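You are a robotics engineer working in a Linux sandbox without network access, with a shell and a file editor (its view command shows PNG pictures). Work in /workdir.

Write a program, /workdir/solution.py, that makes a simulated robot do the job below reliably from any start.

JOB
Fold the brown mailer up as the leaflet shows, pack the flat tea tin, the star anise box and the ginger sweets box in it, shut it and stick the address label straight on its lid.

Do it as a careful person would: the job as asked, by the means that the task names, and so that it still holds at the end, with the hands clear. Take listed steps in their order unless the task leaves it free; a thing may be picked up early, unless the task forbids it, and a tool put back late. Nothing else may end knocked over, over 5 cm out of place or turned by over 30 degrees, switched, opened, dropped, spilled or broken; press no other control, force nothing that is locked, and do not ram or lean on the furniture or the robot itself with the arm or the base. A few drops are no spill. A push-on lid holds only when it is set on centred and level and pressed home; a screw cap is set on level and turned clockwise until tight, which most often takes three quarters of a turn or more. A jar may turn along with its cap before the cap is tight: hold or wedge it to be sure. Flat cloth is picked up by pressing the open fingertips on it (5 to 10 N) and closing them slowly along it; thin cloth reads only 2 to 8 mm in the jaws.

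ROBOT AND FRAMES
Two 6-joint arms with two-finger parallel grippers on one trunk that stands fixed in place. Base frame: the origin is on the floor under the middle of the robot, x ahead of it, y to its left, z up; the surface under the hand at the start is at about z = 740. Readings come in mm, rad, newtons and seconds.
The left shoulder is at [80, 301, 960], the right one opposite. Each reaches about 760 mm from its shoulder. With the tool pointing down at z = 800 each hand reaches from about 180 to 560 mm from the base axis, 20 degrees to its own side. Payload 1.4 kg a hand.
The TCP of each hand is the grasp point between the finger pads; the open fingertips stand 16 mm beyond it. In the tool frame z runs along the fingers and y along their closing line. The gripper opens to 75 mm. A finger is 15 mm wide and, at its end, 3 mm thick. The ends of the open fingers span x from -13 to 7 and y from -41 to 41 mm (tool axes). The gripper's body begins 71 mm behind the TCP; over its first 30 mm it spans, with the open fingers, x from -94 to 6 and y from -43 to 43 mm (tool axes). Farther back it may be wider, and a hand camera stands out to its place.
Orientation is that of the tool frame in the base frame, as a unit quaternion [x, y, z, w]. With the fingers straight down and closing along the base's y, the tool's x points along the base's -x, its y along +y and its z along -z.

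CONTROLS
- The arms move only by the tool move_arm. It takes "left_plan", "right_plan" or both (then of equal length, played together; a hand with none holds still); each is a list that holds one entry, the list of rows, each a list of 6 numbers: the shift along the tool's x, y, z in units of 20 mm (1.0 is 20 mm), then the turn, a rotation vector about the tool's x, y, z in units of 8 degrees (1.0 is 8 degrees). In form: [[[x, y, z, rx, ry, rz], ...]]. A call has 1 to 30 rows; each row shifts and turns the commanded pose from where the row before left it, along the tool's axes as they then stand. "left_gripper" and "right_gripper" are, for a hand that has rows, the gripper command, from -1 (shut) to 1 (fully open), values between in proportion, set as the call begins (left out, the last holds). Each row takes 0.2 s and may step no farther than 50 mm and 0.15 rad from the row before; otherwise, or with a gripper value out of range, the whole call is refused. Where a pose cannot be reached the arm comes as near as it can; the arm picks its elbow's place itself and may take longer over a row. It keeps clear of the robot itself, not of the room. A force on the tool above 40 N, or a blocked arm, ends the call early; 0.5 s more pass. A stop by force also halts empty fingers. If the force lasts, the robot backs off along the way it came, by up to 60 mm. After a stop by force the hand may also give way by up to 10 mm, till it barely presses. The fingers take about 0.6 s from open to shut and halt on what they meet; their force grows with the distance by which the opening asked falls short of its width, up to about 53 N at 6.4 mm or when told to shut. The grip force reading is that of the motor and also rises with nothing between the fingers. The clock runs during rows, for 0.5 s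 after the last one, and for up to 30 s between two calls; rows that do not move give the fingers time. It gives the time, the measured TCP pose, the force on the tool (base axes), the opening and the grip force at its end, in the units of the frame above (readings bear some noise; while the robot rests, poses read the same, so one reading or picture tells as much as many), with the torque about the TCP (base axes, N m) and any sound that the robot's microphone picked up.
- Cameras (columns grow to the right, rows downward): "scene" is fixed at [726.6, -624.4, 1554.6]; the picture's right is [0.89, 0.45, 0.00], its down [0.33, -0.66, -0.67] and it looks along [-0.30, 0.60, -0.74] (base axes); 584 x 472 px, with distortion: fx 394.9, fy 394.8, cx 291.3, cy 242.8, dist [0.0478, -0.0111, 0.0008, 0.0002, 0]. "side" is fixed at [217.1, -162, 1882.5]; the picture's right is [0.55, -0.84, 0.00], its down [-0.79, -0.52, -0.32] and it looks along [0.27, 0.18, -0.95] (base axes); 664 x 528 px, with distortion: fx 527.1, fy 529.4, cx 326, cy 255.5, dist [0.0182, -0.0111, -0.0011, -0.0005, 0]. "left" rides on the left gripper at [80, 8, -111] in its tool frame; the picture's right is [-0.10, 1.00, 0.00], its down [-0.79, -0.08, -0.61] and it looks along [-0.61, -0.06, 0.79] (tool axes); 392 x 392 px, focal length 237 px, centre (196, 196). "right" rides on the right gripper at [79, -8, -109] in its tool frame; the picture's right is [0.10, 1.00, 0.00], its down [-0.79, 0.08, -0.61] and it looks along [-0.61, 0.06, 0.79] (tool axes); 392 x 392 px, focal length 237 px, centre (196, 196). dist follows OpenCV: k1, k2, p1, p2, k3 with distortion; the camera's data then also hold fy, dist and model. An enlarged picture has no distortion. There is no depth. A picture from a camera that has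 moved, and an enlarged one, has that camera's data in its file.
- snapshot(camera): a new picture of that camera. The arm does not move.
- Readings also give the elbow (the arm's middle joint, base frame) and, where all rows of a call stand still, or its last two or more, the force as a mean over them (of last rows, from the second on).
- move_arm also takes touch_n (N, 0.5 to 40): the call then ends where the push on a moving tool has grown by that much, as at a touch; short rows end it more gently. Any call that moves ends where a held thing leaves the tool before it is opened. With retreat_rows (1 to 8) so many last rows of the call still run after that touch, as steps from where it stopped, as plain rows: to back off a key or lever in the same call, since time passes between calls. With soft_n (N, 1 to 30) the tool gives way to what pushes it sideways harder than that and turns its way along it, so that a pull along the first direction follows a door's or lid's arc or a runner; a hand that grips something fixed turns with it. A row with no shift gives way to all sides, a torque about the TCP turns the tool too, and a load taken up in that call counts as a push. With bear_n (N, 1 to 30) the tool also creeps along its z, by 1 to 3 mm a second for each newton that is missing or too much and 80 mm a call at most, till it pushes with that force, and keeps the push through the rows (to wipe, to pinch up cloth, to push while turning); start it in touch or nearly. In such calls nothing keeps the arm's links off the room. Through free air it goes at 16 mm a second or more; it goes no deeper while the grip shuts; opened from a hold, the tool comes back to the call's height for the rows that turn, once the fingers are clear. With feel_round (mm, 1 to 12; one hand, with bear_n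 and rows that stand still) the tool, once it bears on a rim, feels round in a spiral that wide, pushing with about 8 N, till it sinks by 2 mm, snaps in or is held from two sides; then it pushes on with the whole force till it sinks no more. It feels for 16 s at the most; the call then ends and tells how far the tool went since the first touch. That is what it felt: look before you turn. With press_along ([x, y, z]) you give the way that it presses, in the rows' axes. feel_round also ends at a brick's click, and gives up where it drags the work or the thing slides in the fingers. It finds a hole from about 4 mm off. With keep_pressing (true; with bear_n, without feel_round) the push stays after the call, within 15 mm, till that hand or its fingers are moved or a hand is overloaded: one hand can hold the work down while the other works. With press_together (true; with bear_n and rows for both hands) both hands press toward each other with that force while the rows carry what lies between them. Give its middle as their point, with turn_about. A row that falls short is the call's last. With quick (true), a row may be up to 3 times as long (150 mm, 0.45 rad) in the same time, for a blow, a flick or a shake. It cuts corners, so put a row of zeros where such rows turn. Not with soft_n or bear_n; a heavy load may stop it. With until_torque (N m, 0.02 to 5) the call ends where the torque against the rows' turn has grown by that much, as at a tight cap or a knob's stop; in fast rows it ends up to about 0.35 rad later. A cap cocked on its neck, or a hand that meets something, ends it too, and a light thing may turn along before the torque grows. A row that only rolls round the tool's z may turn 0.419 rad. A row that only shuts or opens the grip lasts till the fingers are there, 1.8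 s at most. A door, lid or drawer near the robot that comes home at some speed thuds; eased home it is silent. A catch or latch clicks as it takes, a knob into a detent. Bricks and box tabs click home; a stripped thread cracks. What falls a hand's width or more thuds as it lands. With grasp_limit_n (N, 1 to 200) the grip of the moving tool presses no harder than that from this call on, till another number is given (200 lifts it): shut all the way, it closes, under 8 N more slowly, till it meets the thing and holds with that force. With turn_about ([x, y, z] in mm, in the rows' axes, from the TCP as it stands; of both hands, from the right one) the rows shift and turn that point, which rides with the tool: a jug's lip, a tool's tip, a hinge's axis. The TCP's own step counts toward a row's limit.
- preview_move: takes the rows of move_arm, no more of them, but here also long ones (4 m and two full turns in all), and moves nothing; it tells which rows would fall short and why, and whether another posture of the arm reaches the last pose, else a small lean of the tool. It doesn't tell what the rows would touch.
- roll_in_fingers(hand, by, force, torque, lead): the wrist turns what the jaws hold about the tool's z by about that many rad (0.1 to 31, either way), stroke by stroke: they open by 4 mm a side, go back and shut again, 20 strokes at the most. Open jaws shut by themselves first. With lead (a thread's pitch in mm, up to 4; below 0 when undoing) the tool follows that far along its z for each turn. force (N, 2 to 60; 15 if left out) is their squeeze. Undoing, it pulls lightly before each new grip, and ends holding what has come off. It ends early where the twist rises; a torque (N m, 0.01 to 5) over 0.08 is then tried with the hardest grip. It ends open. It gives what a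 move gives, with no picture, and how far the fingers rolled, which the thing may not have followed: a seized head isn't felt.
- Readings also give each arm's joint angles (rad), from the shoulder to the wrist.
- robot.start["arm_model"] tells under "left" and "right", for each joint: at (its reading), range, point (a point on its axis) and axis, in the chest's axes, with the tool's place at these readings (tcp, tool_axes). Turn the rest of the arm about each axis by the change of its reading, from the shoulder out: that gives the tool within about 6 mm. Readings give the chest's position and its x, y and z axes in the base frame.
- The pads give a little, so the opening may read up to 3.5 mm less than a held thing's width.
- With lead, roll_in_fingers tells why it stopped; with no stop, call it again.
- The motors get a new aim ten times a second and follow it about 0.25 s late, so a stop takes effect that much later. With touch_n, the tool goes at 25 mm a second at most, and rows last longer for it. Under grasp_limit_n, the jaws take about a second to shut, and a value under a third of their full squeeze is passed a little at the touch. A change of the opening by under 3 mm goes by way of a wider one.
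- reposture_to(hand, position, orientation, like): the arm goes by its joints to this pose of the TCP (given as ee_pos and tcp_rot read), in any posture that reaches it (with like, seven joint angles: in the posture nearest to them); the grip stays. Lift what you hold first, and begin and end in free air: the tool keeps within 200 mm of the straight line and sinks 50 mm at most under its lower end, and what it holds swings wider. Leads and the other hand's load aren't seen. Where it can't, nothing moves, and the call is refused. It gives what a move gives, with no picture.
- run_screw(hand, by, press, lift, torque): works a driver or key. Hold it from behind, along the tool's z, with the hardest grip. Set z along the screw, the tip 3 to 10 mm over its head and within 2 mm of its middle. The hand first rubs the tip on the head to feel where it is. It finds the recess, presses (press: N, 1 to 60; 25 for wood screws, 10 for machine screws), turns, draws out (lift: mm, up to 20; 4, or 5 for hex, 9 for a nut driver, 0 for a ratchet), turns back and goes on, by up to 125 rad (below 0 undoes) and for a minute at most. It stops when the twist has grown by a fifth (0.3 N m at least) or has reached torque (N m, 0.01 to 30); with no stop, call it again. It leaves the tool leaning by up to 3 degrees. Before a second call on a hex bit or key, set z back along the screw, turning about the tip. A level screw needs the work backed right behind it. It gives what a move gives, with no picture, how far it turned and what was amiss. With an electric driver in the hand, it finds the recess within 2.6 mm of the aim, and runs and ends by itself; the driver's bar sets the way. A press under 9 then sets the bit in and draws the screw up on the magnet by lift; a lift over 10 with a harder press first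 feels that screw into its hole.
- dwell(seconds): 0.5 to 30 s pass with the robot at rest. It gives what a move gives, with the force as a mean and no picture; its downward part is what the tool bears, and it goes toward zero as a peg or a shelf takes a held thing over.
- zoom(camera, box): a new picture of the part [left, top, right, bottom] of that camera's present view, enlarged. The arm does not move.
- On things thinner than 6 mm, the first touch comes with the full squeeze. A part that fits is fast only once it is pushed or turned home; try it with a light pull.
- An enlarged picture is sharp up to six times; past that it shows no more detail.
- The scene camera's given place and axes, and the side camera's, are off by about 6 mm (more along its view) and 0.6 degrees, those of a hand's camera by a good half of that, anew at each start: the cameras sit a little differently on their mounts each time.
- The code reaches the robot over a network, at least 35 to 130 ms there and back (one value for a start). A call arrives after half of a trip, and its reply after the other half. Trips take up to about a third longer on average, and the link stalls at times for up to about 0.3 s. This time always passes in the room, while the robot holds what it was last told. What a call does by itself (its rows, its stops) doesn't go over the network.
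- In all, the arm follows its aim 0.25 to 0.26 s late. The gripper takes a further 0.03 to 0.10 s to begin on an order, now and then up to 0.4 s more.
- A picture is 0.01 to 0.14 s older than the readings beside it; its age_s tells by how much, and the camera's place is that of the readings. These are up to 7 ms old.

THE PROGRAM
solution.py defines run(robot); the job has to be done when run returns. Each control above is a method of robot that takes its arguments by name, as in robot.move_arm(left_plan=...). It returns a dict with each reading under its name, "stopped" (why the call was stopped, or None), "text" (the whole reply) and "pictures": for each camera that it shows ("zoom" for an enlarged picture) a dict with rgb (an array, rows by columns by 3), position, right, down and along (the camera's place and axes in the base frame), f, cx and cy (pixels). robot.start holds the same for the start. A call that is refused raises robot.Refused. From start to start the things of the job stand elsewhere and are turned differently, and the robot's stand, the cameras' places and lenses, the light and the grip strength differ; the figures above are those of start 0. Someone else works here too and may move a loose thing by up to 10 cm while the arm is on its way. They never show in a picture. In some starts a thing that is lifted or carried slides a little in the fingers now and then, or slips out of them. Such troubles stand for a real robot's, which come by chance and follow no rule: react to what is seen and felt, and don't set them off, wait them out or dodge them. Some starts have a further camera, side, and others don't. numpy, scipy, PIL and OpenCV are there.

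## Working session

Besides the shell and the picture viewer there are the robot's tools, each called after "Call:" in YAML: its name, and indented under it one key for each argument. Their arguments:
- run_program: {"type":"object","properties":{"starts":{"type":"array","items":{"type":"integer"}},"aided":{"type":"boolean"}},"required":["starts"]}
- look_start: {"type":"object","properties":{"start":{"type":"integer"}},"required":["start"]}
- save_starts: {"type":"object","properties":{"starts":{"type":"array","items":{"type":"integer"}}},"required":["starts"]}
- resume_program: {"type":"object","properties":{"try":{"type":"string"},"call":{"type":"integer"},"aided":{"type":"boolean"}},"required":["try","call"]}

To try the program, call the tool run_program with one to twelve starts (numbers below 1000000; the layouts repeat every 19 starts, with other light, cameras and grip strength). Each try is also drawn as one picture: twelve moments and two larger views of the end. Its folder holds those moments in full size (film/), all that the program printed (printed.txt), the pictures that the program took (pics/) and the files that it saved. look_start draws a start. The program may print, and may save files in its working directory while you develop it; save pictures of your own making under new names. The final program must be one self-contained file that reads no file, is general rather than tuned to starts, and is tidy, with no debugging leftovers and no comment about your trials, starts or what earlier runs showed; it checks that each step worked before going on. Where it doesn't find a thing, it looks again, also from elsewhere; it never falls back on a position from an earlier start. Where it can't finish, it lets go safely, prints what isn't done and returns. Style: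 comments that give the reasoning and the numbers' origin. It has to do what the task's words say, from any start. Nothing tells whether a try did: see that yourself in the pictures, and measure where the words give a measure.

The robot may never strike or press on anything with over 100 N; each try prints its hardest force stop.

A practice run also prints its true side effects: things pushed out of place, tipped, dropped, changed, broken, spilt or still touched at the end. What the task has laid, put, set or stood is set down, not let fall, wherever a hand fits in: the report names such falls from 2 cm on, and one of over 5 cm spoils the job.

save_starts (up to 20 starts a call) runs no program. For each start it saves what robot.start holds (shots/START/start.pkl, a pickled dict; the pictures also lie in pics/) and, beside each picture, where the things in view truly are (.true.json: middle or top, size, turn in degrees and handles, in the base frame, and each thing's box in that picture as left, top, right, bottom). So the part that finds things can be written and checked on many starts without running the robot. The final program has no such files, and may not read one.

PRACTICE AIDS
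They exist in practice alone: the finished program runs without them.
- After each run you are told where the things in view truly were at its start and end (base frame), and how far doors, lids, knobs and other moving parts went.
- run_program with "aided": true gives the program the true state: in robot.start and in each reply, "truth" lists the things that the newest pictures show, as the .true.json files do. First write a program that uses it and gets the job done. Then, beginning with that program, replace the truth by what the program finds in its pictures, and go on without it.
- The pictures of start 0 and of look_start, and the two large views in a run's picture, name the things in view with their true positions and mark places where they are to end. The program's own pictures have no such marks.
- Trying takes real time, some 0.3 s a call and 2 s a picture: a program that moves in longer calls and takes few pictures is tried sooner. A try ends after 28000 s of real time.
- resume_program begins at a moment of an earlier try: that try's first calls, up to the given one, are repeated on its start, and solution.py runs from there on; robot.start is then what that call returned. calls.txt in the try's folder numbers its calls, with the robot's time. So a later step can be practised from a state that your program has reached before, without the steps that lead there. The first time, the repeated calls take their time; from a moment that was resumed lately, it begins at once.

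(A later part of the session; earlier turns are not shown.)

Call:
run_program:
  starts: [151,163,702551,157,158,160,161,162,164,165,166,167]
  aided: true

```text
start 151: the program ran to its end; ended at 1802 s after 789 calls; force stops 0; side effects: none; picture: runs/069_start151/film.png
truly, at the start (base frame, mm): brown mailer middle [496.0, 230.0, 741.0], turned 164.0 degrees; flat tea tin middle [309.0, 488.0, 748.0], turned -35.0 degrees; brown mailer inside top [495.0, 226.0, 743.0], turned 164.0 degrees; star anise box middle [415.0, 584.0, 748.0], turned 31.0 degrees; ginger sweets box middle [548.0, 422.0, 748.0], turned -14.0 degrees; address label middle [504.0, -234.0, 815.0], turned -108.0 degrees; brown mailer right lid wing middle [340.0, 82.0, 741.0], turned to 0.0 degrees (shut 90.0, open 0.0); brown mailer right back ear middle [358.0, 174.0, 741.0], turned to 0.0 degrees (shut 90.0, open 0.0); brown mailer tuck flap middle [419.0, -33.0, 741.0], turned to -0.0 degrees (shut 90.0, open 0.0); brown mailer lid middle [444.0, 52.0, 741.0], turned to -0.0 degrees (shut 90.0, open 0.0); brown mailer right inner wall middle [301.0, 287.0, 741.0], turned to 0.0 degrees (shut 90.0, open 0.0); brown mailer back wall middle [470.0, 140.0, 741.0], turned to -0.0 degrees (shut 90.0, open 0.0); brown mailer right wall top middle [337.0, 276.0, 741.0], turned to 0.0 degrees (shut 90.0, open 0.0); brown mailer right outer wall middle [373.0, 266.0, 741.0], turned to -0.0 degrees (shut 90.0, open 0.0); brown mailer right front ear middle [410.0, 351.0, 741.0], turned to -0.0 degrees (shut 90.0, open 0.0); brown mailer left lid wing middle [547.0, 21.0, 741.0], turned to 0.0 degrees (shut 90.0, open 0.0)
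truly, at the end (base frame, mm): brown mailer middle [395.0, 108.0, 741.0], turned -71.0 degrees; flat tea tin middle [409.0, 79.0, 751.0], turned -69.0 degrees; brown mailer inside top [399.0, 110.0, 743.0], turned -71.0 degrees; star anise box middle [383.0, 138.0, 751.0], turned -71.0 degrees; ginger sweets box middle [392.0, 112.0, 768.0], turned -71.0 degrees; address label middle [405.0, 89.0, 812.0], turned -70.0 degrees; brown mailer left wall top middle [365.0, 193.0, 811.0], turned to 82.7 degrees (shut 90.0, open 0.0); brown mailer left lid wing middle [368.0, 185.0, 785.0], turned to 90.9 degrees (shut 90.0, open 0.0); brown mailer left front ear middle [333.0, 182.0, 775.0], turned to 89.5 degrees (shut 90.0, open 0.0); brown mailer left outer wall middle [364.0, 196.0, 776.0], turned to 89.6 degrees (shut 90.0, open 0.0); brown mailer left inner wall middle [366.0, 190.0, 777.0], turned to 96.7 degrees (shut 90.0, open 0.0); brown mailer right wall top middle [425.0, 23.0, 811.0], turned to 82.6 degrees (shut 90.0, open 0.0); brown mailer left back ear middle [395.0, 204.0, 774.0], turned to 89.5 degrees (shut 90.0, open 0.0); brown mailer right front ear middle [393.0, 12.0, 775.0], turned to 89.5 degrees (shut 90.0, open 0.0); brown mailer lid middle [395.0, 108.0, 810.0], turned to 89.1 degrees (shut 90.0, open 0.0); brown mailer right lid wing middle [422.0, 32.0, 785.0], turned to 92.6 degrees (shut 90.0, open 0.0)
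truly, parts that move: brown mailer right lid wing turns from 90 (shut) to 0 (open) degrees: 0 at the start, -0.1 to 156.4 on the way, 92.6 at the end; brown mailer right back ear turns from 90 (shut) to 0 (open) degrees: 0 at the start, -28.7 to 135.8 on the way, 89.5 at the end; brown mailer tuck flap turns from 90 (shut) to 0 (open) degrees: -0 at the start, -0.6 to 133.4 on the way, 90.5 at the end; brown mailer lid turns from 90 (shut) to 0 (open) degrees: -0 at the start, -15.2 to 91.2 on the way, 89.1 at the end; brown mailer right inner wall turns from 90 (shut) to 0 (open) degrees: 0 at the start, 0 to 99.9 on the way, 96.8 at the end; brown mailer back wall turns from 90 (shut) to 0 (open) degrees: -0 at the start, -0.4 to 148.4 on the way, 91.1 at the end; brown mailer right wall top turns from 90 (shut) to 0 (open) degrees: 0 at the start, -0.3 to 98.6 on the way, 82.6 at the end; brown mailer right outer wall turns from 90 (shut) to 0 (open) degrees: -0 at the start, -0.5 to 90.4 on the way, 89.6 at the end
tag 240605-2066
    again INJECTED in checked press_labe>park>aim_camera>best>g
#788 == press_label t=1801: flap=90
#789 == end t=1802: box 395,108,741 y-71 back=91 flap=90 front=88 LBear=90 LFear=90 Lliner=97 Lrim=83 Lwall=90 Lwing=91 lid=89 RBear=90 RFear=90 Rliner=97 Rrim=83 Rwall=90 Rwing=93
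 real 3103 cpu 250

start 163: the program ran to its end; ended at 1423 s after 604 calls; force stops 0; side effects: none; picture: runs/069_start163/film.png
truly, at the start (base frame, mm): brown mailer middle [459.0, 90.0, 742.0], turned -118.0 degrees; flat tea tin middle [569.0, 395.0, 748.0], turned 111.0 degrees; brown mailer inside top [462.0, 88.0, 743.0], turned -118.0 degrees; star anise box middle [414.0, 466.0, 748.0], turned 112.0 degrees; ginger sweets box middle [760.0, 323.0, 748.0], turned -29.0 degrees; address label middle [452.0, -264.0, 815.0], turned -110.0 degrees; label feeder middle [488.0, -277.0, 777.0], turned -110.0 degrees; brown mailer right inner wall middle [362.0, -88.0, 742.0], turned to 0.0 degrees (shut 90.0, open 0.0); brown mailer right wall top middle [380.0, -56.0, 742.0], turned to -0.0 degrees (shut 90.0, open 0.0); brown mailer left front ear middle [433.0, 236.0, 742.0], turned to 0.0 degrees (shut 90.0, open 0.0)
truly, at the end (base frame, mm): brown mailer middle [400.0, 101.0, 741.0], turned -72.0 degrees; flat tea tin middle [408.0, 71.0, 751.0], turned 110.0 degrees; brown mailer inside top [404.0, 102.0, 743.0], turned -72.0 degrees; star anise box middle [389.0, 131.0, 751.0], turned 108.0 degrees; ginger sweets box middle [398.0, 106.0, 768.0], turned -72.0 degrees; address label middle [410.0, 79.0, 811.0], turned -71.0 degrees; brown mailer left wall top middle [372.0, 186.0, 811.0], turned to 82.4 degrees (shut 90.0, open 0.0); brown mailer left lid wing middle [375.0, 179.0, 784.0], turned to 89.2 degrees (shut 90.0, open 0.0); brown mailer left front ear middle [341.0, 176.0, 775.0], turned to 89.5 degrees (shut 90.0, open 0.0); brown mailer left outer wall middle [371.0, 190.0, 776.0], turned to 89.6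 degrees (shut 90.0, open 0.0); brown mailer left inner wall middle [373.0, 183.0, 777.0], turned to 96.9 degrees (shut 90.0, open 0.0); brown mailer right wall top middle [428.0, 15.0, 811.0], turned to 81.0 degrees (shut 90.0, open 0.0); brown mailer left back ear middle [402.0, 196.0, 774.0], turned to 89.5 degrees (shut 90.0, open 0.0); brown mailer right front ear middle [396.0, 5.0, 775.0], turned to 89.5 degrees (shut 90.0, open 0.0); brown mailer lid middle [400.0, 101.0, 809.0], turned to 90.0 degrees (shut 90.0, open 0.0); brown mailer right lid wing middle [425.0, 24.0, 784.0], turned to 93.1 degrees (shut 90.0, open 0.0)
truly, parts that move: brown mailer right inner wall turns from 90 (shut) to 0 (open) degrees: 0 at the start, 0 to 102.8 on the way, 98.3 at the end; brown mailer right wall top turns from 90 (shut) to 0 (open) degrees: -0 at the start, -0 to 97.7 on the way, 81 at the end; brown mailer left front ear turns from 90 (shut) to 0 (open) degrees: 0 at the start, -12.5 to 149.8 on the way, 89.5 at the end; brown mailer right back ear turns from 90 (shut) to 0 (open) degrees: 0 at the start, -24 to 140.6 on the way, 89.5 at the end; brown mailer right outer wall turns from 90 (shut) to 0 (open) degrees: 0 at the start, -0.1 to 90.4 on the way, 89.7 at the end; brown mailer right lid wing turns from 90 (shut) to 0 (open) degrees: 0 at the start, 0 to 157 on the way, 93.1 at the end; brown mailer right front ear turns from 90 (shut) to 0 (open) degrees: 0 at the start, -12.5 to 148.8 on the way, 89.5 at the end; brown mailer front wall turns from 90 (shut) to 0 (open) degrees: 0 at the start, -0.1 to 142.3 on the way, 89.1 at the end
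tag 240606-3473
#603 == press_label t=1421: flap=90
#604 == end t=1422: box 400,101,741 y-72 back=91 flap=90 front=89 LBear=90 LFear=90 Lliner=97 Lrim=82 Lwall=90 Lwing=89 lid=90 RBear=90 RFear=90 Rliner=98 Rrim=81 Rwall=90 Rwing=93
 real 2551 cpu 204

start 702551: the program ran to its end; ended at 1501 s after 643 calls; force stops 0; side effects: none; picture: runs/069_start702551/film.png
truly, at the start (base frame, mm): brown mailer middle [458.0, 29.0, 741.0], turned -120.0 degrees; flat tea tin middle [430.0, 321.0, 748.0], turned -175.0 degrees; brown mailer inside top [462.0, 27.0, 743.0], turned -120.0 degrees; star anise box middle [531.0, 455.0, 748.0], turned 111.0 degrees; ginger sweets box middle [657.0, 446.0, 748.0], turned -27.0 degrees; address label middle [506.0, -357.0, 815.0], turned -69.0 degrees; brown mailer right front ear middle [320.0, -25.0, 741.0], turned to -0.0 degrees (shut 90.0, open 0.0); brown mailer right wall top middle [375.0, -114.0, 741.0], turned to 0.0 degrees (shut 90.0, open 0.0); brown mailer right outer wall middle [394.0, -81.0, 741.0], turned to -0.0 degrees (shut 90.0, open 0.0); brown mailer right inner wall middle [356.0, -146.0, 741.0], turned to 0.0 degrees (shut 90.0, open 0.0); brown mailer front wall middle [378.0, 76.0, 741.0], turned to 0.0 degrees (shut 90.0, open 0.0); brown mailer right back ear middle [479.0, -118.0, 741.0], turned to 0.0 degrees (shut 90.0, open 0.0); brown mailer back wall middle [539.0, -18.0, 741.0], turned to -0.0 degrees (shut 90.0, open 0.0); brown mailer left front ear middle [437.0, 176.0, 741.0], turned to -0.0 degrees (shut 90.0, open 0.0); brown mailer left outer wall middle [522.0, 140.0, 741.0], turned to -0.0 degrees (shut 90.0, open 0.0); brown mailer right lid wing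 middle [564.0, -157.0, 741.0], turned to 0.0 degrees (shut 90.0, open 0.0)
truly, at the end (base frame, mm): brown mailer middle [400.0, 99.0, 741.0], turned -73.0 degrees; flat tea tin middle [410.0, 74.0, 751.0], turned 107.0 degrees; brown mailer inside top [404.0, 100.0, 743.0], turned -73.0 degrees; star anise box middle [387.0, 130.0, 751.0], turned 106.0 degrees; ginger sweets box middle [395.0, 103.0, 768.0], turned -73.0 degrees; address label middle [409.0, 77.0, 812.0], turned -72.0 degrees; brown mailer left wall top middle [373.0, 185.0, 811.0], turned to 83.4 degrees (shut 90.0, open 0.0); brown mailer left front ear middle [341.0, 174.0, 775.0], turned to 89.5 degrees (shut 90.0, open 0.0); brown mailer left lid wing middle [375.0, 177.0, 785.0], turned to 90.0 degrees (shut 90.0, open 0.0); brown mailer left outer wall middle [372.0, 188.0, 776.0], turned to 89.6 degrees (shut 90.0, open 0.0); brown mailer right wall top middle [427.0, 12.0, 811.0], turned to 82.2 degrees (shut 90.0, open 0.0); brown mailer left inner wall middle [374.0, 181.0, 777.0], turned to 96.0 degrees (shut 90.0, open 0.0); brown mailer left back ear middle [403.0, 194.0, 774.0], turned to 89.5 degrees (shut 90.0, open 0.0); brown mailer right front ear middle [395.0, 2.0, 775.0], turned to 89.5 degrees (shut 90.0, open 0.0); brown mailer right lid wing middle [424.0, 22.0, 785.0], turned to 93.2 degrees (shut 90.0, open 0.0); brown mailer lid middle [400.0, 99.0, 810.0], turned to 88.9 degrees (shut 90.0, open 0.0)
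truly, parts that move: brown mailer right front ear turns from 90 (shut) to 0 (open) degrees: -0 at the start, -12 to 145.3 on the way, 89.5 at the end; brown mailer right wall top turns from 90 (shut) to 0 (open) degrees: 0 at the start, 0 to 98 on the way, 82.2 at the end; brown mailer right outer wall turns from 90 (shut) to 0 (open) degrees: -0 at the start, -0.3 to 90.4 on the way, 89.6 at the end; brown mailer right inner wall turns from 90 (shut) to 0 (open) degrees: 0 at the start, 0 to 101.8 on the way, 97.1 at the end; brown mailer front wall turns from 90 (shut) to 0 (open) degrees: 0 at the start, 0 to 142.1 on the way, 88.1 at the end; brown mailer right back ear turns from 90 (shut) to 0 (open) degrees: 0 at the start, -28.2 to 138.7 on the way, 89.5 at the end; brown mailer back wall turns from 90 (shut) to 0 (open) degrees: -0 at the start, -0.4 to 148.3 on the way, 91.1 at the end; brown mailer left front ear turns from 90 (shut) to 0 (open) degrees: -0 at the start, -12 to 145.6 on the way, 89.5 at the end
tag 240606-5159
    again INJECTED in travel ears_r>fold_ears>ensure>push_ear>crease>g>look>look>park>aim_camera>g
#642 == press_label t=1500: box 400,99,741 y-73 flap=91
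#643 == end t=1501: box 400,99,741 y-73 back=91 flap=91 front=88 LBear=90 LFear=90 Lliner=96 Lrim=83 Lwall=90 Lwing=90 lid=89 RBear=90 RFear=90 Rliner=97 Rrim=82 Rwall=90 Rwing=93
 real 2696 cpu 217

start 157: the program ran to its end; ended at 1419 s after 617 calls; force stops 0; side effects: none; picture: runs/069_start157/film.png
truly, at the start (base frame, mm): brown mailer middle [351.0, 77.0, 741.0], turned -101.0 degrees; flat tea tin middle [356.0, 367.0, 748.0], turned 117.0 degrees; brown mailer inside top [355.0, 76.0, 743.0], turned -101.0 degrees; star anise box middle [499.0, 462.0, 748.0], turned 99.0 degrees; ginger sweets box middle [572.0, 297.0, 748.0], turned -51.0 degrees; address label middle [388.0, -320.0, 815.0], turned -79.0 degrees; brown mailer right front ear middle [238.0, -20.0, 741.0], turned to -0.0 degrees (shut 90.0, open 0.0); brown mailer right outer wall middle [327.0, -49.0, 741.0], turned to -0.0 degrees (shut 90.0, open 0.0); brown mailer right wall top middle [319.0, -86.0, 741.0], turned to 0.0 degrees (shut 90.0, open 0.0); brown mailer front wall middle [259.0, 94.0, 741.0], turned to 0.0 degrees (shut 90.0, open 0.0); brown mailer right inner wall middle [312.0, -123.0, 741.0], turned to 0.0 degrees (shut 90.0, open 0.0); brown mailer right back ear middle [419.0, -55.0, 741.0], turned to 0.0 degrees (shut 90.0, open 0.0); brown mailer back wall middle [443.0, 59.0, 741.0], turned to -0.0 degrees (shut 90.0, open 0.0); brown mailer left front ear middle [283.0, 208.0, 741.0], turned to -0.0 degrees (shut 90.0, open 0.0); brown mailer left wall top middle [382.0, 240.0, 741.0], turned to 0.0 degrees (shut 90.0, open 0.0); brown mailer left inner wall middle [390.0, 276.0, 741.0], turned to 0.0 degrees (shut 90.0,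 open 0.0)
truly, at the end (base frame, mm): brown mailer middle [394.0, 100.0, 741.0], turned -70.0 degrees; brown mailer inside top [398.0, 101.0, 743.0], turned -70.0 degrees; star anise box middle [380.0, 126.0, 751.0], turned 110.0 degrees; ginger sweets box middle [398.0, 104.0, 768.0], turned -70.0 degrees; address label middle [403.0, 79.0, 813.0], turned -69.0 degrees; brown mailer left wall top middle [363.0, 185.0, 811.0], turned to 83.2 degrees (shut 90.0, open 0.0); brown mailer left lid wing middle [366.0, 177.0, 785.0], turned to 91.1 degrees (shut 90.0, open 0.0); brown mailer left front ear middle [332.0, 173.0, 775.0], turned to 89.5 degrees (shut 90.0, open 0.0); brown mailer left outer wall middle [362.0, 188.0, 776.0], turned to 89.6 degrees (shut 90.0, open 0.0); brown mailer left inner wall middle [364.0, 181.0, 777.0], turned to 96.2 degrees (shut 90.0, open 0.0); brown mailer right wall top middle [425.0, 15.0, 811.0], turned to 80.4 degrees (shut 90.0, open 0.0); brown mailer left back ear middle [393.0, 196.0, 774.0], turned to 89.5 degrees (shut 90.0, open 0.0); brown mailer right front ear middle [394.0, 4.0, 775.0], turned to 89.5 degrees (shut 90.0, open 0.0); brown mailer lid middle [394.0, 100.0, 811.0], turned to 88.5 degrees (shut 90.0, open 0.0); brown mailer right lid wing middle [422.0, 23.0, 785.0], turned to 90.1 degrees (shut 90.0, open 0.0); brown mailer tuck flap middle [341.0, 81.0, 780.0], turned to 91.1 degrees (shut 90.0, open 0.0)
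truly, parts that move: brown mailer right front ear turns from 90 (shut) to 0 (open) degrees: -0 at the start, -16.6 to 148.4 on the way, 89.5 at the end; brown mailer right outer wall turns from 90 (shut) to 0 (open) degrees: -0 at the start, -0.1 to 90.4 on the way, 89.7 at the end; brown mailer right wall top turns from 90 (shut) to 0 (open) degrees: 0 at the start, 0 to 98.1 on the way, 80.4 at the end; brown mailer front wall turns from 90 (shut) to 0 (open) degrees: 0 at the start, 0 to 143.9 on the way, 89.1 at the end; brown mailer right inner wall turns from 90 (shut) to 0 (open) degrees: 0 at the start, 0 to 109.6 on the way, 98.9 at the end; brown mailer right back ear turns from 90 (shut) to 0 (open) degrees: 0 at the start, -26.8 to 146.2 on the way, 89.5 at the end; brown mailer back wall turns from 90 (shut) to 0 (open) degrees: -0 at the start, -0.4 to 147.4 on the way, 91.1 at the end; brown mailer left front ear turns from 90 (shut) to 0 (open) degrees: -0 at the start, -16.6 to 149.7 on the way, 89.5 at the end
tag 240605-6891
    again INJECTED in travel lay_out>drag>press>g
#616 == press_label t=1418: flap=91
#617 == end t=1419: box 394,100,741 y-70 back=91 flap=91 front=89 LBear=90 LFear=90 Lliner=96 Lrim=83 Lwall=90 Lwing=91 lid=88 RBear=90 RFear=90 Rliner=99 Rrim=80 Rwall=90 Rwing=90
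 real 2569 cpu 206

start 158: the program ran to its end; ended at 1529 s after 684 calls; force stops 0; side effects: none; picture: runs/069_start158/film.png
truly, at the start (base frame, mm): brown mailer middle [403.0, -96.0, 741.0], turned -89.0 degrees; flat tea tin middle [365.0, 266.0, 748.0], turned -105.0 degrees; brown mailer inside top [407.0, -96.0, 743.0], turned -89.0 degrees; star anise box middle [488.0, 184.0, 748.0], turned -97.0 degrees; ginger sweets box middle [514.0, 320.0, 748.0], turned -96.0 degrees; address label middle [457.0, -408.0, 815.0], turned -60.0 degrees; brown mailer front wall middle [310.0, -97.0, 741.0], turned to 0.0 degrees (shut 90.0, open 0.0); brown mailer right front ear middle [312.0, -213.0, 741.0], turned to -0.0 degrees (shut 90.0, open 0.0); brown mailer right outer wall middle [404.0, -224.0, 741.0], turned to -0.0 degrees (shut 90.0, open 0.0); brown mailer left front ear middle [309.0, 19.0, 741.0], turned to -0.0 degrees (shut 90.0, open 0.0); brown mailer right wall top middle [404.0, -262.0, 741.0], turned to 0.0 degrees (shut 90.0, open 0.0); brown mailer left outer wall middle [402.0, 32.0, 741.0], turned to -0.0 degrees (shut 90.0, open 0.0); brown mailer back wall middle [496.0, -95.0, 741.0], turned to -0.0 degrees (shut 90.0, open 0.0); brown mailer right inner wall middle [405.0, -299.0, 741.0], turned to 0.0 degrees (shut 90.0, open 0.0); brown mailer right back ear middle [496.0, -212.0, 741.0], turned to 0.0 degrees (shut 90.0, open 0.0); brown mailer left wall top middle [401.0, 70.0, 741.0], turned to 0.0 degrees (shut 90.0, open 0.0)
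truly, at the end (base frame, mm): brown mailer middle [389.0, 97.0, 741.0], turned -71.0 degrees; flat tea tin middle [396.0, 71.0, 751.0], turned -71.0 degrees; brown mailer inside top [393.0, 99.0, 743.0], turned -71.0 degrees; star anise box middle [377.0, 131.0, 751.0], turned -70.0 degrees; ginger sweets box middle [388.0, 101.0, 768.0], turned -71.0 degrees; address label middle [399.0, 76.0, 811.0], turned -70.0 degrees; brown mailer left wall top middle [359.0, 182.0, 811.0], turned to 82.3 degrees (shut 90.0, open 0.0); brown mailer right wall top middle [419.0, 12.0, 811.0], turned to 81.2 degrees (shut 90.0, open 0.0); brown mailer left lid wing middle [363.0, 174.0, 784.0], turned to 90.9 degrees (shut 90.0, open 0.0); brown mailer left front ear middle [328.0, 171.0, 775.0], turned to 89.5 degrees (shut 90.0, open 0.0); brown mailer left outer wall middle [358.0, 185.0, 776.0], turned to 89.6 degrees (shut 90.0, open 0.0); brown mailer left inner wall middle [361.0, 179.0, 777.0], turned to 97.0 degrees (shut 90.0, open 0.0); brown mailer right front ear middle [388.0, 1.0, 775.0], turned to 89.5 degrees (shut 90.0, open 0.0); brown mailer left back ear middle [389.0, 193.0, 774.0], turned to 89.5 degrees (shut 90.0, open 0.0); brown mailer right lid wing middle [416.0, 21.0, 784.0], turned to 93.2 degrees (shut 90.0, open 0.0); brown mailer tuck flap middle [336.0, 79.0, 778.0], turned to 89.9 degrees (shut 90.0, open 0.0)
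truly, parts that move: brown mailer front wall turns from 90 (shut) to 0 (open) degrees: 0 at the start, 0 to 143.5 on the way, 89.1 at the end; brown mailer right front ear turns from 90 (shut) to 0 (open) degrees: -0 at the start, -14.9 to 152.8 on the way, 89.5 at the end; brown mailer right outer wall turns from 90 (shut) to 0 (open) degrees: -0 at the start, -0.1 to 90.4 on the way, 89.7 at the end; brown mailer left front ear turns from 90 (shut) to 0 (open) degrees: -0 at the start, -14.9 to 148.6 on the way, 89.5 at the end; brown mailer right wall top turns from 90 (shut) to 0 (open) degrees: 0 at the start, 0 to 98.9 on the way, 81.2 at the end; brown mailer left outer wall turns from 90 (shut) to 0 (open) degrees: -0 at the start, -0 to 90.4 on the way, 89.6 at the end; brown mailer back wall turns from 90 (shut) to 0 (open) degrees: -0 at the start, -0.4 to 147.3 on the way, 91.1 at the end; brown mailer right inner wall turns from 90 (shut) to 0 (open) degrees: 0 at the start, 0 to 110.8 on the way, 98.2 at the end
tag 240606-3827
    again INJECTED in checked fold_left>lock_side>roll_liner>roll>best>g
#683 == press_label t=1527: lid=90
#684 == end t=1528: box 389,97,741 y-71 back=91 flap=90 front=89 LBear=90 LFear=90 Lliner=97 Lrim=82 Lwall=90 Lwing=91 lid=90 RBear=90 RFear=90 Rliner=98 Rrim=81 Rwall=90 Rwing=93
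 real 2761 cpu 222

start 160: the program ran to its end; ended at 1445 s after 633 calls; force stops 0; side effects: none; picture: runs/069_start160/film.png
truly, at the start (base frame, mm): brown mailer middle [456.0, -78.0, 741.0], turned -116.0 degrees; flat tea tin middle [448.0, 245.0, 748.0], turned -2.0 degrees; brown mailer inside top [459.0, -80.0, 743.0], turned -116.0 degrees; star anise box middle [548.0, 341.0, 748.0], turned 79.0 degrees; ginger sweets box middle [558.0, 229.0, 748.0], turned 142.0 degrees; address label middle [445.0, -363.0, 815.0], turned -108.0 degrees; brown mailer right front ear middle [322.0, -144.0, 741.0], turned to -0.0 degrees (shut 90.0, open 0.0); brown mailer right outer wall middle [401.0, -194.0, 741.0], turned to -0.0 degrees (shut 90.0, open 0.0); brown mailer front wall middle [372.0, -38.0, 741.0], turned to 0.0 degrees (shut 90.0, open 0.0); brown mailer right wall top middle [384.0, -228.0, 741.0], turned to 0.0 degrees (shut 90.0, open 0.0); brown mailer right inner wall middle [368.0, -262.0, 741.0], turned to 0.0 degrees (shut 90.0, open 0.0); brown mailer right back ear middle [489.0, -223.0, 741.0], turned to 0.0 degrees (shut 90.0, open 0.0); brown mailer left front ear middle [423.0, 66.0, 741.0], turned to -0.0 degrees (shut 90.0, open 0.0); brown mailer back wall middle [540.0, -119.0, 741.0], turned to -0.0 degrees (shut 90.0, open 0.0); brown mailer left outer wall middle [511.0, 37.0, 741.0], turned to -0.0 degrees (shut 90.0, open 0.0); label feeder middle [481.0, -375.0, 777.0], turned -108.0 degrees
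truly, at the end (base frame, mm): brown mailer middle [400.0, 108.0, 741.0], turned -72.0 degrees; flat tea tin middle [405.0, 83.0, 751.0], turned -73.0 degrees; brown mailer inside top [404.0, 110.0, 743.0], turned -72.0 degrees; star anise box middle [388.0, 143.0, 751.0], turned 108.0 degrees; ginger sweets box middle [399.0, 114.0, 768.0], turned 108.0 degrees; address label middle [408.0, 87.0, 812.0], turned -70.0 degrees; brown mailer left wall top middle [372.0, 194.0, 811.0], turned to 82.9 degrees (shut 90.0, open 0.0); brown mailer left lid wing middle [375.0, 186.0, 784.0], turned to 89.6 degrees (shut 90.0, open 0.0); brown mailer left front ear middle [341.0, 183.0, 775.0], turned to 89.5 degrees (shut 90.0, open 0.0); brown mailer left outer wall middle [371.0, 197.0, 776.0], turned to 89.6 degrees (shut 90.0, open 0.0); brown mailer left inner wall middle [373.0, 190.0, 777.0], turned to 96.4 degrees (shut 90.0, open 0.0); brown mailer right wall top middle [429.0, 23.0, 811.0], turned to 81.7 degrees (shut 90.0, open 0.0); brown mailer left back ear middle [402.0, 204.0, 774.0], turned to 89.5 degrees (shut 90.0, open 0.0); brown mailer right front ear middle [397.0, 12.0, 775.0], turned to 89.5 degrees (shut 90.0, open 0.0); brown mailer lid middle [401.0, 108.0, 810.0], turned to 89.2 degrees (shut 90.0, open 0.0); brown mailer right lid wing middle [426.0, 32.0, 784.0], turned to 94.4 degrees (shut 90.0, open 0.0)
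truly, parts that move: brown mailer right front ear turns from 90 (shut) to 0 (open) degrees: -0 at the start, -11.9 to 149.4 on the way, 89.5 at the end; brown mailer right outer wall turns from 90 (shut) to 0 (open) degrees: -0 at the start, -0.1 to 90.4 on the way, 89.7 at the end; brown mailer front wall turns from 90 (shut) to 0 (open) degrees: 0 at the start, 0 to 142.1 on the way, 89.1 at the end; brown mailer right wall top turns from 90 (shut) to 0 (open) degrees: 0 at the start, 0 to 98.3 on the way, 81.7 at the end; brown mailer right inner wall turns from 90 (shut) to 0 (open) degrees: 0 at the start, -0.1 to 109.9 on the way, 97.6 at the end; brown mailer right back ear turns from 90 (shut) to 0 (open) degrees: 0 at the start, -27.4 to 142.5 on the way, 89.5 at the end; brown mailer left front ear turns from 90 (shut) to 0 (open) degrees: -0 at the start, -11.9 to 153.2 on the way, 89.5 at the end; brown mailer back wall turns from 90 (shut) to 0 (open) degrees: -0 at the start, -0.4 to 147.6 on the way, 91.1 at the end
tag 240604-5395
#632 == press_label t=1444: flap=90
#633 == end t=1445: box 400,108,741 y-72 back=91 flap=90 front=89 LBear=90 LFear=90 Lliner=96 Lrim=83 Lwall=90 Lwing=90 lid=89 RBear=90 RFear=90 Rliner=98 Rrim=82 Rwall=90 Rwing=94
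 real 2731 cpu 205

start 161: the program ran to its end; ended at 1575 s after 704 calls; force stops 0; side effects: none; picture: runs/069_start161/film.png
truly, at the start (base frame, mm): brown mailer middle [420.0, -100.0, 741.0], turned -52.0 degrees; flat tea tin middle [385.0, 172.0, 748.0], turned -117.0 degrees; brown mailer inside top [423.0, -98.0, 743.0], turned -52.0 degrees; star anise box middle [449.0, 340.0, 748.0], turned 46.0 degrees; ginger sweets box middle [513.0, 212.0, 748.0], turned 125.0 degrees; address label middle [355.0, -408.0, 815.0], turned -52.0 degrees; brown mailer left front ear middle [275.0, -66.0, 741.0], turned to -0.0 degrees (shut 90.0, open 0.0); brown mailer front wall middle [346.0, -158.0, 741.0], turned to 0.0 degrees (shut 90.0, open 0.0); brown mailer left outer wall middle [341.0, 0.0, 741.0], turned to -0.0 degrees (shut 90.0, open 0.0); brown mailer left wall top middle [317.0, 30.0, 741.0], turned to -0.0 degrees (shut 90.0, open 0.0); brown mailer left inner wall middle [294.0, 59.0, 741.0], turned to 0.0 degrees (shut 90.0, open 0.0); brown mailer right front ear middle [419.0, -249.0, 741.0], turned to -0.0 degrees (shut 90.0, open 0.0); brown mailer left back ear middle [420.0, 48.0, 741.0], turned to 0.0 degrees (shut 90.0, open 0.0); brown mailer back wall middle [493.0, -42.0, 741.0], turned to -0.0 degrees (shut 90.0, open 0.0); brown mailer right outer wall middle [499.0, -201.0, 741.0], turned to -0.0 degrees (shut 90.0, open 0.0); label feeder middle [385.0, -385.0, 777.0], turned -52.0 degrees
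truly, at the end (base frame, mm): brown mailer middle [407.0, 104.0, 741.0], turned -69.0 degrees; flat tea tin middle [417.0, 72.0, 751.0], turned -69.0 degrees; brown mailer inside top [411.0, 105.0, 743.0], turned -69.0 degrees; star anise box middle [394.0, 129.0, 751.0], turned 112.0 degrees; ginger sweets box middle [403.0, 107.0, 768.0], turned 110.0 degrees; address label middle [417.0, 86.0, 811.0], turned -68.0 degrees; brown mailer left wall top middle [374.0, 188.0, 811.0], turned to 80.7 degrees (shut 90.0, open 0.0); brown mailer left lid wing middle [378.0, 180.0, 784.0], turned to 90.3 degrees (shut 90.0, open 0.0); brown mailer left front ear middle [343.0, 176.0, 775.0], turned to 89.5 degrees (shut 90.0, open 0.0); brown mailer left outer wall middle [373.0, 191.0, 776.0], turned to 89.7 degrees (shut 90.0, open 0.0); brown mailer left inner wall middle [376.0, 184.0, 778.0], turned to 98.6 degrees (shut 90.0, open 0.0); brown mailer right wall top middle [439.0, 19.0, 811.0], turned to 80.7 degrees (shut 90.0, open 0.0); brown mailer left back ear middle [404.0, 199.0, 774.0], turned to 89.5 degrees (shut 90.0, open 0.0); brown mailer right front ear middle [408.0, 7.0, 775.0], turned to 89.5 degrees (shut 90.0, open 0.0); brown mailer lid middle [407.0, 104.0, 810.0], turned to 89.8 degrees (shut 90.0, open 0.0); brown mailer tuck flap middle [354.0, 83.0, 778.0], turned to 89.8 degrees (shut 90.0, open 0.0)
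truly, parts that move: brown mailer left front ear turns from 90 (shut) to 0 (open) degrees: -0 at the start, -16.9 to 151.7 on the way, 89.5 at the end; brown mailer front wall turns from 90 (shut) to 0 (open) degrees: 0 at the start, 0 to 144 on the way, 88.7 at the end; brown mailer left outer wall turns from 90 (shut) to 0 (open) degrees: -0 at the start, -0 to 90.4 on the way, 89.7 at the end; brown mailer left wall top turns from 90 (shut) to 0 (open) degrees: -0 at the start, -0.2 to 98.7 on the way, 80.7 at the end; brown mailer left inner wall turns from 90 (shut) to 0 (open) degrees: 0 at the start, 0 to 110.4 on the way, 98.6 at the end; brown mailer right front ear turns from 90 (shut) to 0 (open) degrees: -0 at the start, -16.9 to 150 on the way, 89.5 at the end; brown mailer left back ear turns from 90 (shut) to 0 (open) degrees: 0 at the start, -25 to 142.1 on the way, 89.5 at the end; brown mailer back wall turns from 90 (shut) to 0 (open) degrees: -0 at the start, -0.4 to 146.8 on the way, 91.1 at the end
tag 240606-0148
    again INJECTED in checked raise_wall>ensure>start_back>ensure>start_fron>lift_wing>pry_wing>g
    again INJECTED in checked press_labe>park>aim_camera>best>g
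#703 == press_label t=1574: box 407,104,741 y-69
#704 == end t=1575: box 407,104,741 y-69 back=91 flap=90 front=89 LBear=90 LFear=90 Lliner=99 Lrim=81 Lwall=90 Lwing=90 lid=90 RBear=90 RFear=90 Rliner=99 Rrim=81 Rwall=90 Rwing=92
 real 2786 cpu 241

start 162: the program ran to its end; ended at 1473 s after 638 calls; force stops 2, the hardest at 44 N; side effects: none; picture: runs/069_start162/film.png
truly, at the start (base frame, mm): brown mailer middle [408.0, 74.0, 741.0], turned -109.0 degrees; flat tea tin middle [385.0, 384.0, 748.0], turned -34.0 degrees; brown mailer inside top [412.0, 73.0, 743.0], turned -109.0 degrees; star anise box middle [574.0, 407.0, 748.0], turned 133.0 degrees; ginger sweets box middle [701.0, 406.0, 748.0], turned -62.0 degrees; address label middle [501.0, -246.0, 815.0], turned -93.0 degrees; brown mailer right front ear middle [283.0, -7.0, 741.0], turned to -0.0 degrees (shut 90.0, open 0.0); brown mailer right outer wall middle [367.0, -47.0, 741.0], turned to -0.0 degrees (shut 90.0, open 0.0); brown mailer right wall top middle [355.0, -83.0, 741.0], turned to 0.0 degrees (shut 90.0, open 0.0); brown mailer right inner wall middle [343.0, -118.0, 741.0], turned to 0.0 degrees (shut 90.0, open 0.0); brown mailer front wall middle [319.0, 104.0, 741.0], turned to 0.0 degrees (shut 90.0, open 0.0); brown mailer right back ear middle [458.0, -66.0, 741.0], turned to 0.0 degrees (shut 90.0, open 0.0); brown mailer left front ear middle [358.0, 214.0, 741.0], turned to -0.0 degrees (shut 90.0, open 0.0); brown mailer back wall middle [496.0, 44.0, 741.0], turned to -0.0 degrees (shut 90.0, open 0.0); brown mailer left outer wall middle [449.0, 195.0, 741.0], turned to -0.0 degrees (shut 90.0, open 0.0); brown mailer left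 wall top middle [461.0, 231.0, 741.0], turned to 0.0 degrees (shut 90.0, open 0.0)
truly, at the end (base frame, mm): brown mailer middle [392.0, 98.0, 741.0], turned -72.0 degrees; flat tea tin middle [403.0, 70.0, 751.0], turned -72.0 degrees; brown mailer inside top [396.0, 99.0, 743.0], turned -72.0 degrees; star anise box middle [381.0, 129.0, 751.0], turned 108.0 degrees; ginger sweets box middle [389.0, 103.0, 768.0], turned -72.0 degrees; address label middle [394.0, 75.0, 812.0], turned -71.0 degrees; brown mailer left wall top middle [364.0, 183.0, 811.0], turned to 82.5 degrees (shut 90.0, open 0.0); brown mailer left lid wing middle [367.0, 176.0, 785.0], turned to 89.9 degrees (shut 90.0, open 0.0); brown mailer left front ear middle [332.0, 173.0, 775.0], turned to 89.5 degrees (shut 90.0, open 0.0); brown mailer left outer wall middle [363.0, 187.0, 776.0], turned to 89.6 degrees (shut 90.0, open 0.0); brown mailer right wall top middle [420.0, 12.0, 811.0], turned to 81.3 degrees (shut 90.0, open 0.0); brown mailer left inner wall middle [365.0, 180.0, 777.0], turned to 96.9 degrees (shut 90.0, open 0.0); brown mailer left back ear middle [395.0, 193.0, 774.0], turned to 89.5 degrees (shut 90.0, open 0.0); brown mailer right front ear middle [388.0, 2.0, 775.0], turned to 89.5 degrees (shut 90.0, open 0.0); brown mailer right lid wing middle [417.0, 19.0, 785.0], turned to 89.5 degrees (shut 90.0, open 0.0); brown mailer tuck flap middle [338.0, 80.0, 780.0], turned to 90.8 degrees (shut 90.0, open 0.0)
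truly, parts that move: brown mailer right front ear turns from 90 (shut) to 0 (open) degrees: -0 at the start, -11.8 to 152.8 on the way, 89.5 at the end; brown mailer right outer wall turns from 90 (shut) to 0 (open) degrees: -0 at the start, -0.3 to 90.4 on the way, 89.7 at the end; brown mailer right wall top turns from 90 (shut) to 0 (open) degrees: 0 at the start, 0 to 90.6 on the way, 81.3 at the end; brown mailer right inner wall turns from 90 (shut) to 0 (open) degrees: 0 at the start, -0.1 to 99.6 on the way, 98 at the end; brown mailer front wall turns from 90 (shut) to 0 (open) degrees: 0 at the start, 0 to 142 on the way, 88.7 at the end; brown mailer right back ear turns from 90 (shut) to 0 (open) degrees: 0 at the start, -27 to 124.8 on the way, 89.5 at the end; brown mailer left front ear turns from 90 (shut) to 0 (open) degrees: -0 at the start, -11.8 to 149.2 on the way, 89.5 at the end; brown mailer back wall turns from 90 (shut) to 0 (open) degrees: -0 at the start, -0.4 to 147.5 on the way, 91.1 at the end
tag 240604-9603
#637 == press_label t=1472: box 392,98,741 y-72 lid=89
#638 == end t=1473: box 392,98,741 y-72 back=91 flap=91 front=89 LBear=90 LFear=90 Lliner=97 Lrim=82 Lwall=90 Lwing=90 lid=89 RBear=90 RFear=90 Rliner=98 Rrim=81 Rwall=90 Rwing=90
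 real 2799 cpu 217

start 164: the program ran to its end; ended at 1723 s after 741 calls; force stops 0; side effects: none; picture: runs/069_start164/film.png
truly, at the start (base frame, mm): brown mailer middle [344.0, 92.0, 741.0], turned -97.0 degrees; flat tea tin middle [301.0, 560.0, 748.0], turned -135.0 degrees; brown mailer inside top [348.0, 91.0, 743.0], turned -97.0 degrees; star anise box middle [436.0, 432.0, 748.0], turned 154.0 degrees; ginger sweets box middle [563.0, 283.0, 748.0], turned 60.0 degrees; address label middle [409.0, -266.0, 815.0], turned -65.0 degrees; brown mailer right front ear middle [239.0, -13.0, 741.0], turned to -0.0 degrees (shut 90.0, open 0.0); brown mailer right outer wall middle [329.0, -36.0, 741.0], turned to -0.0 degrees (shut 90.0, open 0.0); brown mailer right wall top middle [325.0, -73.0, 741.0], turned to 0.0 degrees (shut 90.0, open 0.0); brown mailer right inner wall middle [320.0, -110.0, 741.0], turned to 0.0 degrees (shut 90.0, open 0.0); brown mailer front wall middle [252.0, 102.0, 741.0], turned to 0.0 degrees (shut 90.0, open 0.0); brown mailer right back ear middle [422.0, -35.0, 741.0], turned to 0.0 degrees (shut 90.0, open 0.0); brown mailer back wall middle [437.0, 81.0, 741.0], turned to -0.0 degrees (shut 90.0, open 0.0); brown mailer left front ear middle [266.0, 218.0, 741.0], turned to -0.0 degrees (shut 90.0, open 0.0); brown mailer left wall top middle [364.0, 256.0, 741.0], turned to 0.0 degrees (shut 90.0, open 0.0); brown mailer left inner wall middle [368.0, 293.0, 741.0], turned to 0.0 degrees (shut 90.0, open 0.0)
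truly, at the end (base frame, mm): brown mailer middle [406.0, 101.0, 741.0], turned -69.0 degrees; flat tea tin middle [423.0, 73.0, 751.0], turned 112.0 degrees; brown mailer inside top [410.0, 102.0, 743.0], turned -69.0 degrees; star anise box middle [390.0, 130.0, 751.0], turned 111.0 degrees; ginger sweets box middle [407.0, 103.0, 768.0], turned 112.0 degrees; address label middle [415.0, 81.0, 814.0], turned -67.0 degrees; brown mailer left wall top middle [373.0, 185.0, 811.0], turned to 82.5 degrees (shut 90.0, open 0.0); brown mailer left lid wing middle [375.0, 177.0, 787.0], turned to 89.6 degrees (shut 90.0, open 0.0); brown mailer left front ear middle [342.0, 173.0, 775.0], turned to 89.5 degrees (shut 90.0, open 0.0); brown mailer left outer wall middle [372.0, 188.0, 776.0], turned to 89.6 degrees (shut 90.0, open 0.0); brown mailer left inner wall middle [375.0, 181.0, 777.0], turned to 96.9 degrees (shut 90.0, open 0.0); brown mailer right wall top middle [438.0, 17.0, 811.0], turned to 83.0 degrees (shut 90.0, open 0.0); brown mailer left back ear middle [403.0, 196.0, 774.0], turned to 89.5 degrees (shut 90.0, open 0.0); brown mailer right front ear middle [407.0, 5.0, 775.0], turned to 89.5 degrees (shut 90.0, open 0.0); brown mailer tuck flap middle [353.0, 80.0, 784.0], turned to 92.8 degrees (shut 90.0, open 0.0); brown mailer lid middle [406.0, 101.0, 813.0], turned to 86.7 degrees (shut 90.0, open 0.0)
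truly, parts that move: brown mailer right front ear turns from 90 (shut) to 0 (open) degrees: -0 at the start, -12.7 to 148.5 on the way, 89.5 at the end; brown mailer right outer wall turns from 90 (shut) to 0 (open) degrees: -0 at the start, -0.3 to 90.4 on the way, 89.6 at the end; brown mailer right wall top turns from 90 (shut) to 0 (open) degrees: 0 at the start, 0 to 97.7 on the way, 83 at the end; brown mailer right inner wall turns from 90 (shut) to 0 (open) degrees: 0 at the start, -0.1 to 107.8 on the way, 96.4 at the end; brown mailer front wall turns from 90 (shut) to 0 (open) degrees: 0 at the start, 0 to 142.4 on the way, 89.1 at the end; brown mailer right back ear turns from 90 (shut) to 0 (open) degrees: 0 at the start, -29.6 to 141.1 on the way, 89.5 at the end; brown mailer back wall turns from 90 (shut) to 0 (open) degrees: -0 at the start, -0.7 to 144.1 on the way, 91.1 at the end; brown mailer left front ear turns from 90 (shut) to 0 (open) degrees: -0 at the start, -12.7 to 144.1 on the way, 89.5 at the end
tag 240604-1432
    again INJECTED in travel raise_wall>ensure>start_back>ensure>start_fron>g>look>look>park>aim_camera>g
    again INJECTED in checked ears_r>fold_ears>ensure>push_ear>crease>sweep>stroke>g
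    again INJECTED in travel fold_left>lock_side>clear_line>square_bac>bend_pinch>g
    again INJECTED in checked wings>turn_wings>push_wing>crease>g>look>look>park>aim_camera>best>g
#740 == press_label t=1722: lid=87
#741 == end t=1723: box 406,101,741 y-69 back=91 flap=93 front=89 LBear=90 LFear=90 Lliner=97 Lrim=82 Lwall=90 Lwing=90 lid=87 RBear=90 RFear=90 Rliner=96 Rrim=83 Rwall=90 Rwing=93
 real 3155 cpu 284

start 165: the program ran to its end; ended at 1438 s after 634 calls; force stops 0; side effects: none; picture: runs/069_start165/film.png
truly, at the start (base frame, mm): brown mailer middle [415.0, 121.0, 741.0], turned -56.0 degrees; flat tea tin middle [324.0, 440.0, 748.0], turned 125.0 degrees; brown mailer inside top [419.0, 123.0, 743.0], turned -56.0 degrees; star anise box middle [439.0, 518.0, 748.0], turned 131.0 degrees; ginger sweets box middle [440.0, 415.0, 748.0], turned 176.0 degrees; address label middle [313.0, -247.0, 815.0], turned -99.0 degrees; label feeder middle [351.0, -253.0, 777.0], turned -99.0 degrees; brown mailer left inner wall middle [303.0, 290.0, 741.0], turned to 0.0 degrees (shut 90.0, open 0.0); brown mailer left wall top middle [323.0, 259.0, 741.0], turned to 0.0 degrees (shut 90.0, open 0.0); brown mailer left back ear middle [427.0, 269.0, 741.0], turned to 0.0 degrees (shut 90.0, open 0.0); brown mailer left outer wall middle [344.0, 227.0, 741.0], turned to -0.0 degrees (shut 90.0, open 0.0); brown mailer left lid wing middle [510.0, 313.0, 741.0], turned to 0.0 degrees (shut 90.0, open 0.0); brown mailer left front ear middle [274.0, 166.0, 741.0], turned to -0.0 degrees (shut 90.0, open 0.0); brown mailer back wall middle [493.0, 173.0, 741.0], turned to -0.0 degrees (shut 90.0, open 0.0); brown mailer lid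 middle [570.0, 224.0, 741.0], turned to -0.0 degrees (shut 90.0, open 0.0); mailer leaflet middle [680.0, -327.0, 873.0], turned -109.0 degrees
truly, at the end (base frame, mm): brown mailer middle [390.0, 107.0, 741.0], turned -70.0 degrees; flat tea tin middle [401.0, 79.0, 751.0], turned 110.0 degrees; brown mailer inside top [394.0, 108.0, 743.0], turned -70.0 degrees; star anise box middle [376.0, 136.0, 751.0], turned 110.0 degrees; ginger sweets box middle [388.0, 110.0, 768.0], turned 109.0 degrees; address label middle [400.0, 88.0, 811.0], turned -69.0 degrees; brown mailer left wall top middle [360.0, 192.0, 811.0], turned to 82.6 degrees (shut 90.0, open 0.0); brown mailer left lid wing middle [364.0, 184.0, 784.0], turned to 90.3 degrees (shut 90.0, open 0.0); brown mailer left front ear middle [329.0, 180.0, 775.0], turned to 89.5 degrees (shut 90.0, open 0.0); brown mailer left outer wall middle [359.0, 195.0, 776.0], turned to 89.6 degrees (shut 90.0, open 0.0); brown mailer left inner wall middle [361.0, 188.0, 777.0], turned to 96.7 degrees (shut 90.0, open 0.0); brown mailer right wall top middle [421.0, 22.0, 811.0], turned to 81.4 degrees (shut 90.0, open 0.0); brown mailer left back ear middle [390.0, 202.0, 774.0], turned to 89.5 degrees (shut 90.0, open 0.0); brown mailer right front ear middle [390.0, 11.0, 775.0], turned to 89.5 degrees (shut 90.0, open 0.0); brown mailer lid middle [391.0, 107.0, 809.0], turned to 90.1 degrees (shut 90.0, open 0.0); brown mailer right lid wing middle [418.0, 31.0, 784.0], turned to 92.5 degrees (shut 90.0, open 0.0)
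truly, parts that move: brown mailer left inner wall turns from 90 (shut) to 0 (open) degrees: 0 at the start, -0.1 to 103.6 on the way, 96.7 at the end; brown mailer left wall top turns from 90 (shut) to 0 (open) degrees: 0 at the start, 0 to 98.7 on the way, 82.6 at the end; brown mailer left back ear turns from 90 (shut) to 0 (open) degrees: 0 at the start, -27.8 to 145.1 on the way, 89.5 at the end; brown mailer left outer wall turns from 90 (shut) to 0 (open) degrees: -0 at the start, -0 to 90.4 on the way, 89.6 at the end; brown mailer left lid wing turns from 90 (shut) to 0 (open) degrees: 0 at the start, -20.9 to 152.5 on the way, 90.3 at the end; brown mailer left front ear turns from 90 (shut) to 0 (open) degrees: -0 at the start, -12.3 to 148.5 on the way, 89.5 at the end; brown mailer back wall turns from 90 (shut) to 0 (open) degrees: -0 at the start, -0.9 to 148.1 on the way, 91.1 at the end; brown mailer lid turns from 90 (shut) to 0 (open) degrees: -0 at the start, -15.2 to 91.2 on the way, 90.1 at the end
tag 240605-3709
    again INJECTED in checked raise_wall>ensure>start_back>ensure>start_fron>g>look>look>park>aim_camera>best>g
    again INJECTED in checked ears_r>fold_ears>ensure>push_ear>crease>g>look>look>park>aim_camera>best>g
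#633 == press_label t=1437: flap=90
#634 == end t=1438: box 390,107,741 y-70 back=91 flap=90 front=89 LBear=90 LFear=90 Lliner=97 Lrim=83 Lwall=90 Lwing=90 lid=90 RBear=90 RFear=90 Rliner=98 Rrim=81 Rwall=90 Rwing=92
 real 2589 cpu 207

start 166: the program ran to its end; ended at 1468 s after 652 calls; force stops 0; side effects: none; picture: runs/069_start166/film.png
truly, at the start (base frame, mm): brown mailer middle [430.0, -9.0, 741.0], turned -54.0 degrees; flat tea tin middle [415.0, 314.0, 748.0], turned 75.0 degrees; brown mailer inside top [434.0, -6.0, 743.0], turned -54.0 degrees; star anise box middle [641.0, 397.0, 748.0], turned 110.0 degrees; ginger sweets box middle [612.0, 283.0, 748.0], turned -71.0 degrees; address label middle [379.0, -316.0, 815.0], turned -55.0 degrees; label feeder middle [410.0, -294.0, 777.0], turned -55.0 degrees; brown mailer left inner wall middle [311.0, 156.0, 741.0], turned to -0.0 degrees (shut 90.0, open 0.0); brown mailer left wall top middle [333.0, 126.0, 741.0], turned to -0.0 degrees (shut 90.0, open 0.0); brown mailer left outer wall middle [355.0, 95.0, 741.0], turned to -0.0 degrees (shut 90.0, open 0.0); brown mailer left back ear middle [437.0, 140.0, 741.0], turned to 0.0 degrees (shut 90.0, open 0.0); brown mailer left front ear middle [288.0, 32.0, 741.0], turned to -0.0 degrees (shut 90.0, open 0.0); brown mailer left lid wing middle [518.0, 187.0, 741.0], turned to 0.0 degrees (shut 90.0, open 0.0); brown mailer right front ear middle [424.0, -157.0, 741.0], turned to -0.0 degrees (shut 90.0, open 0.0); brown mailer back wall middle [506.0, 46.0, 741.0], turned to -0.0 degrees (shut 90.0, open 0.0); brown mailer lid middle [581.0, 100.0, 741.0], turned to -0.0 degrees (shut 90.0, open 0.0)
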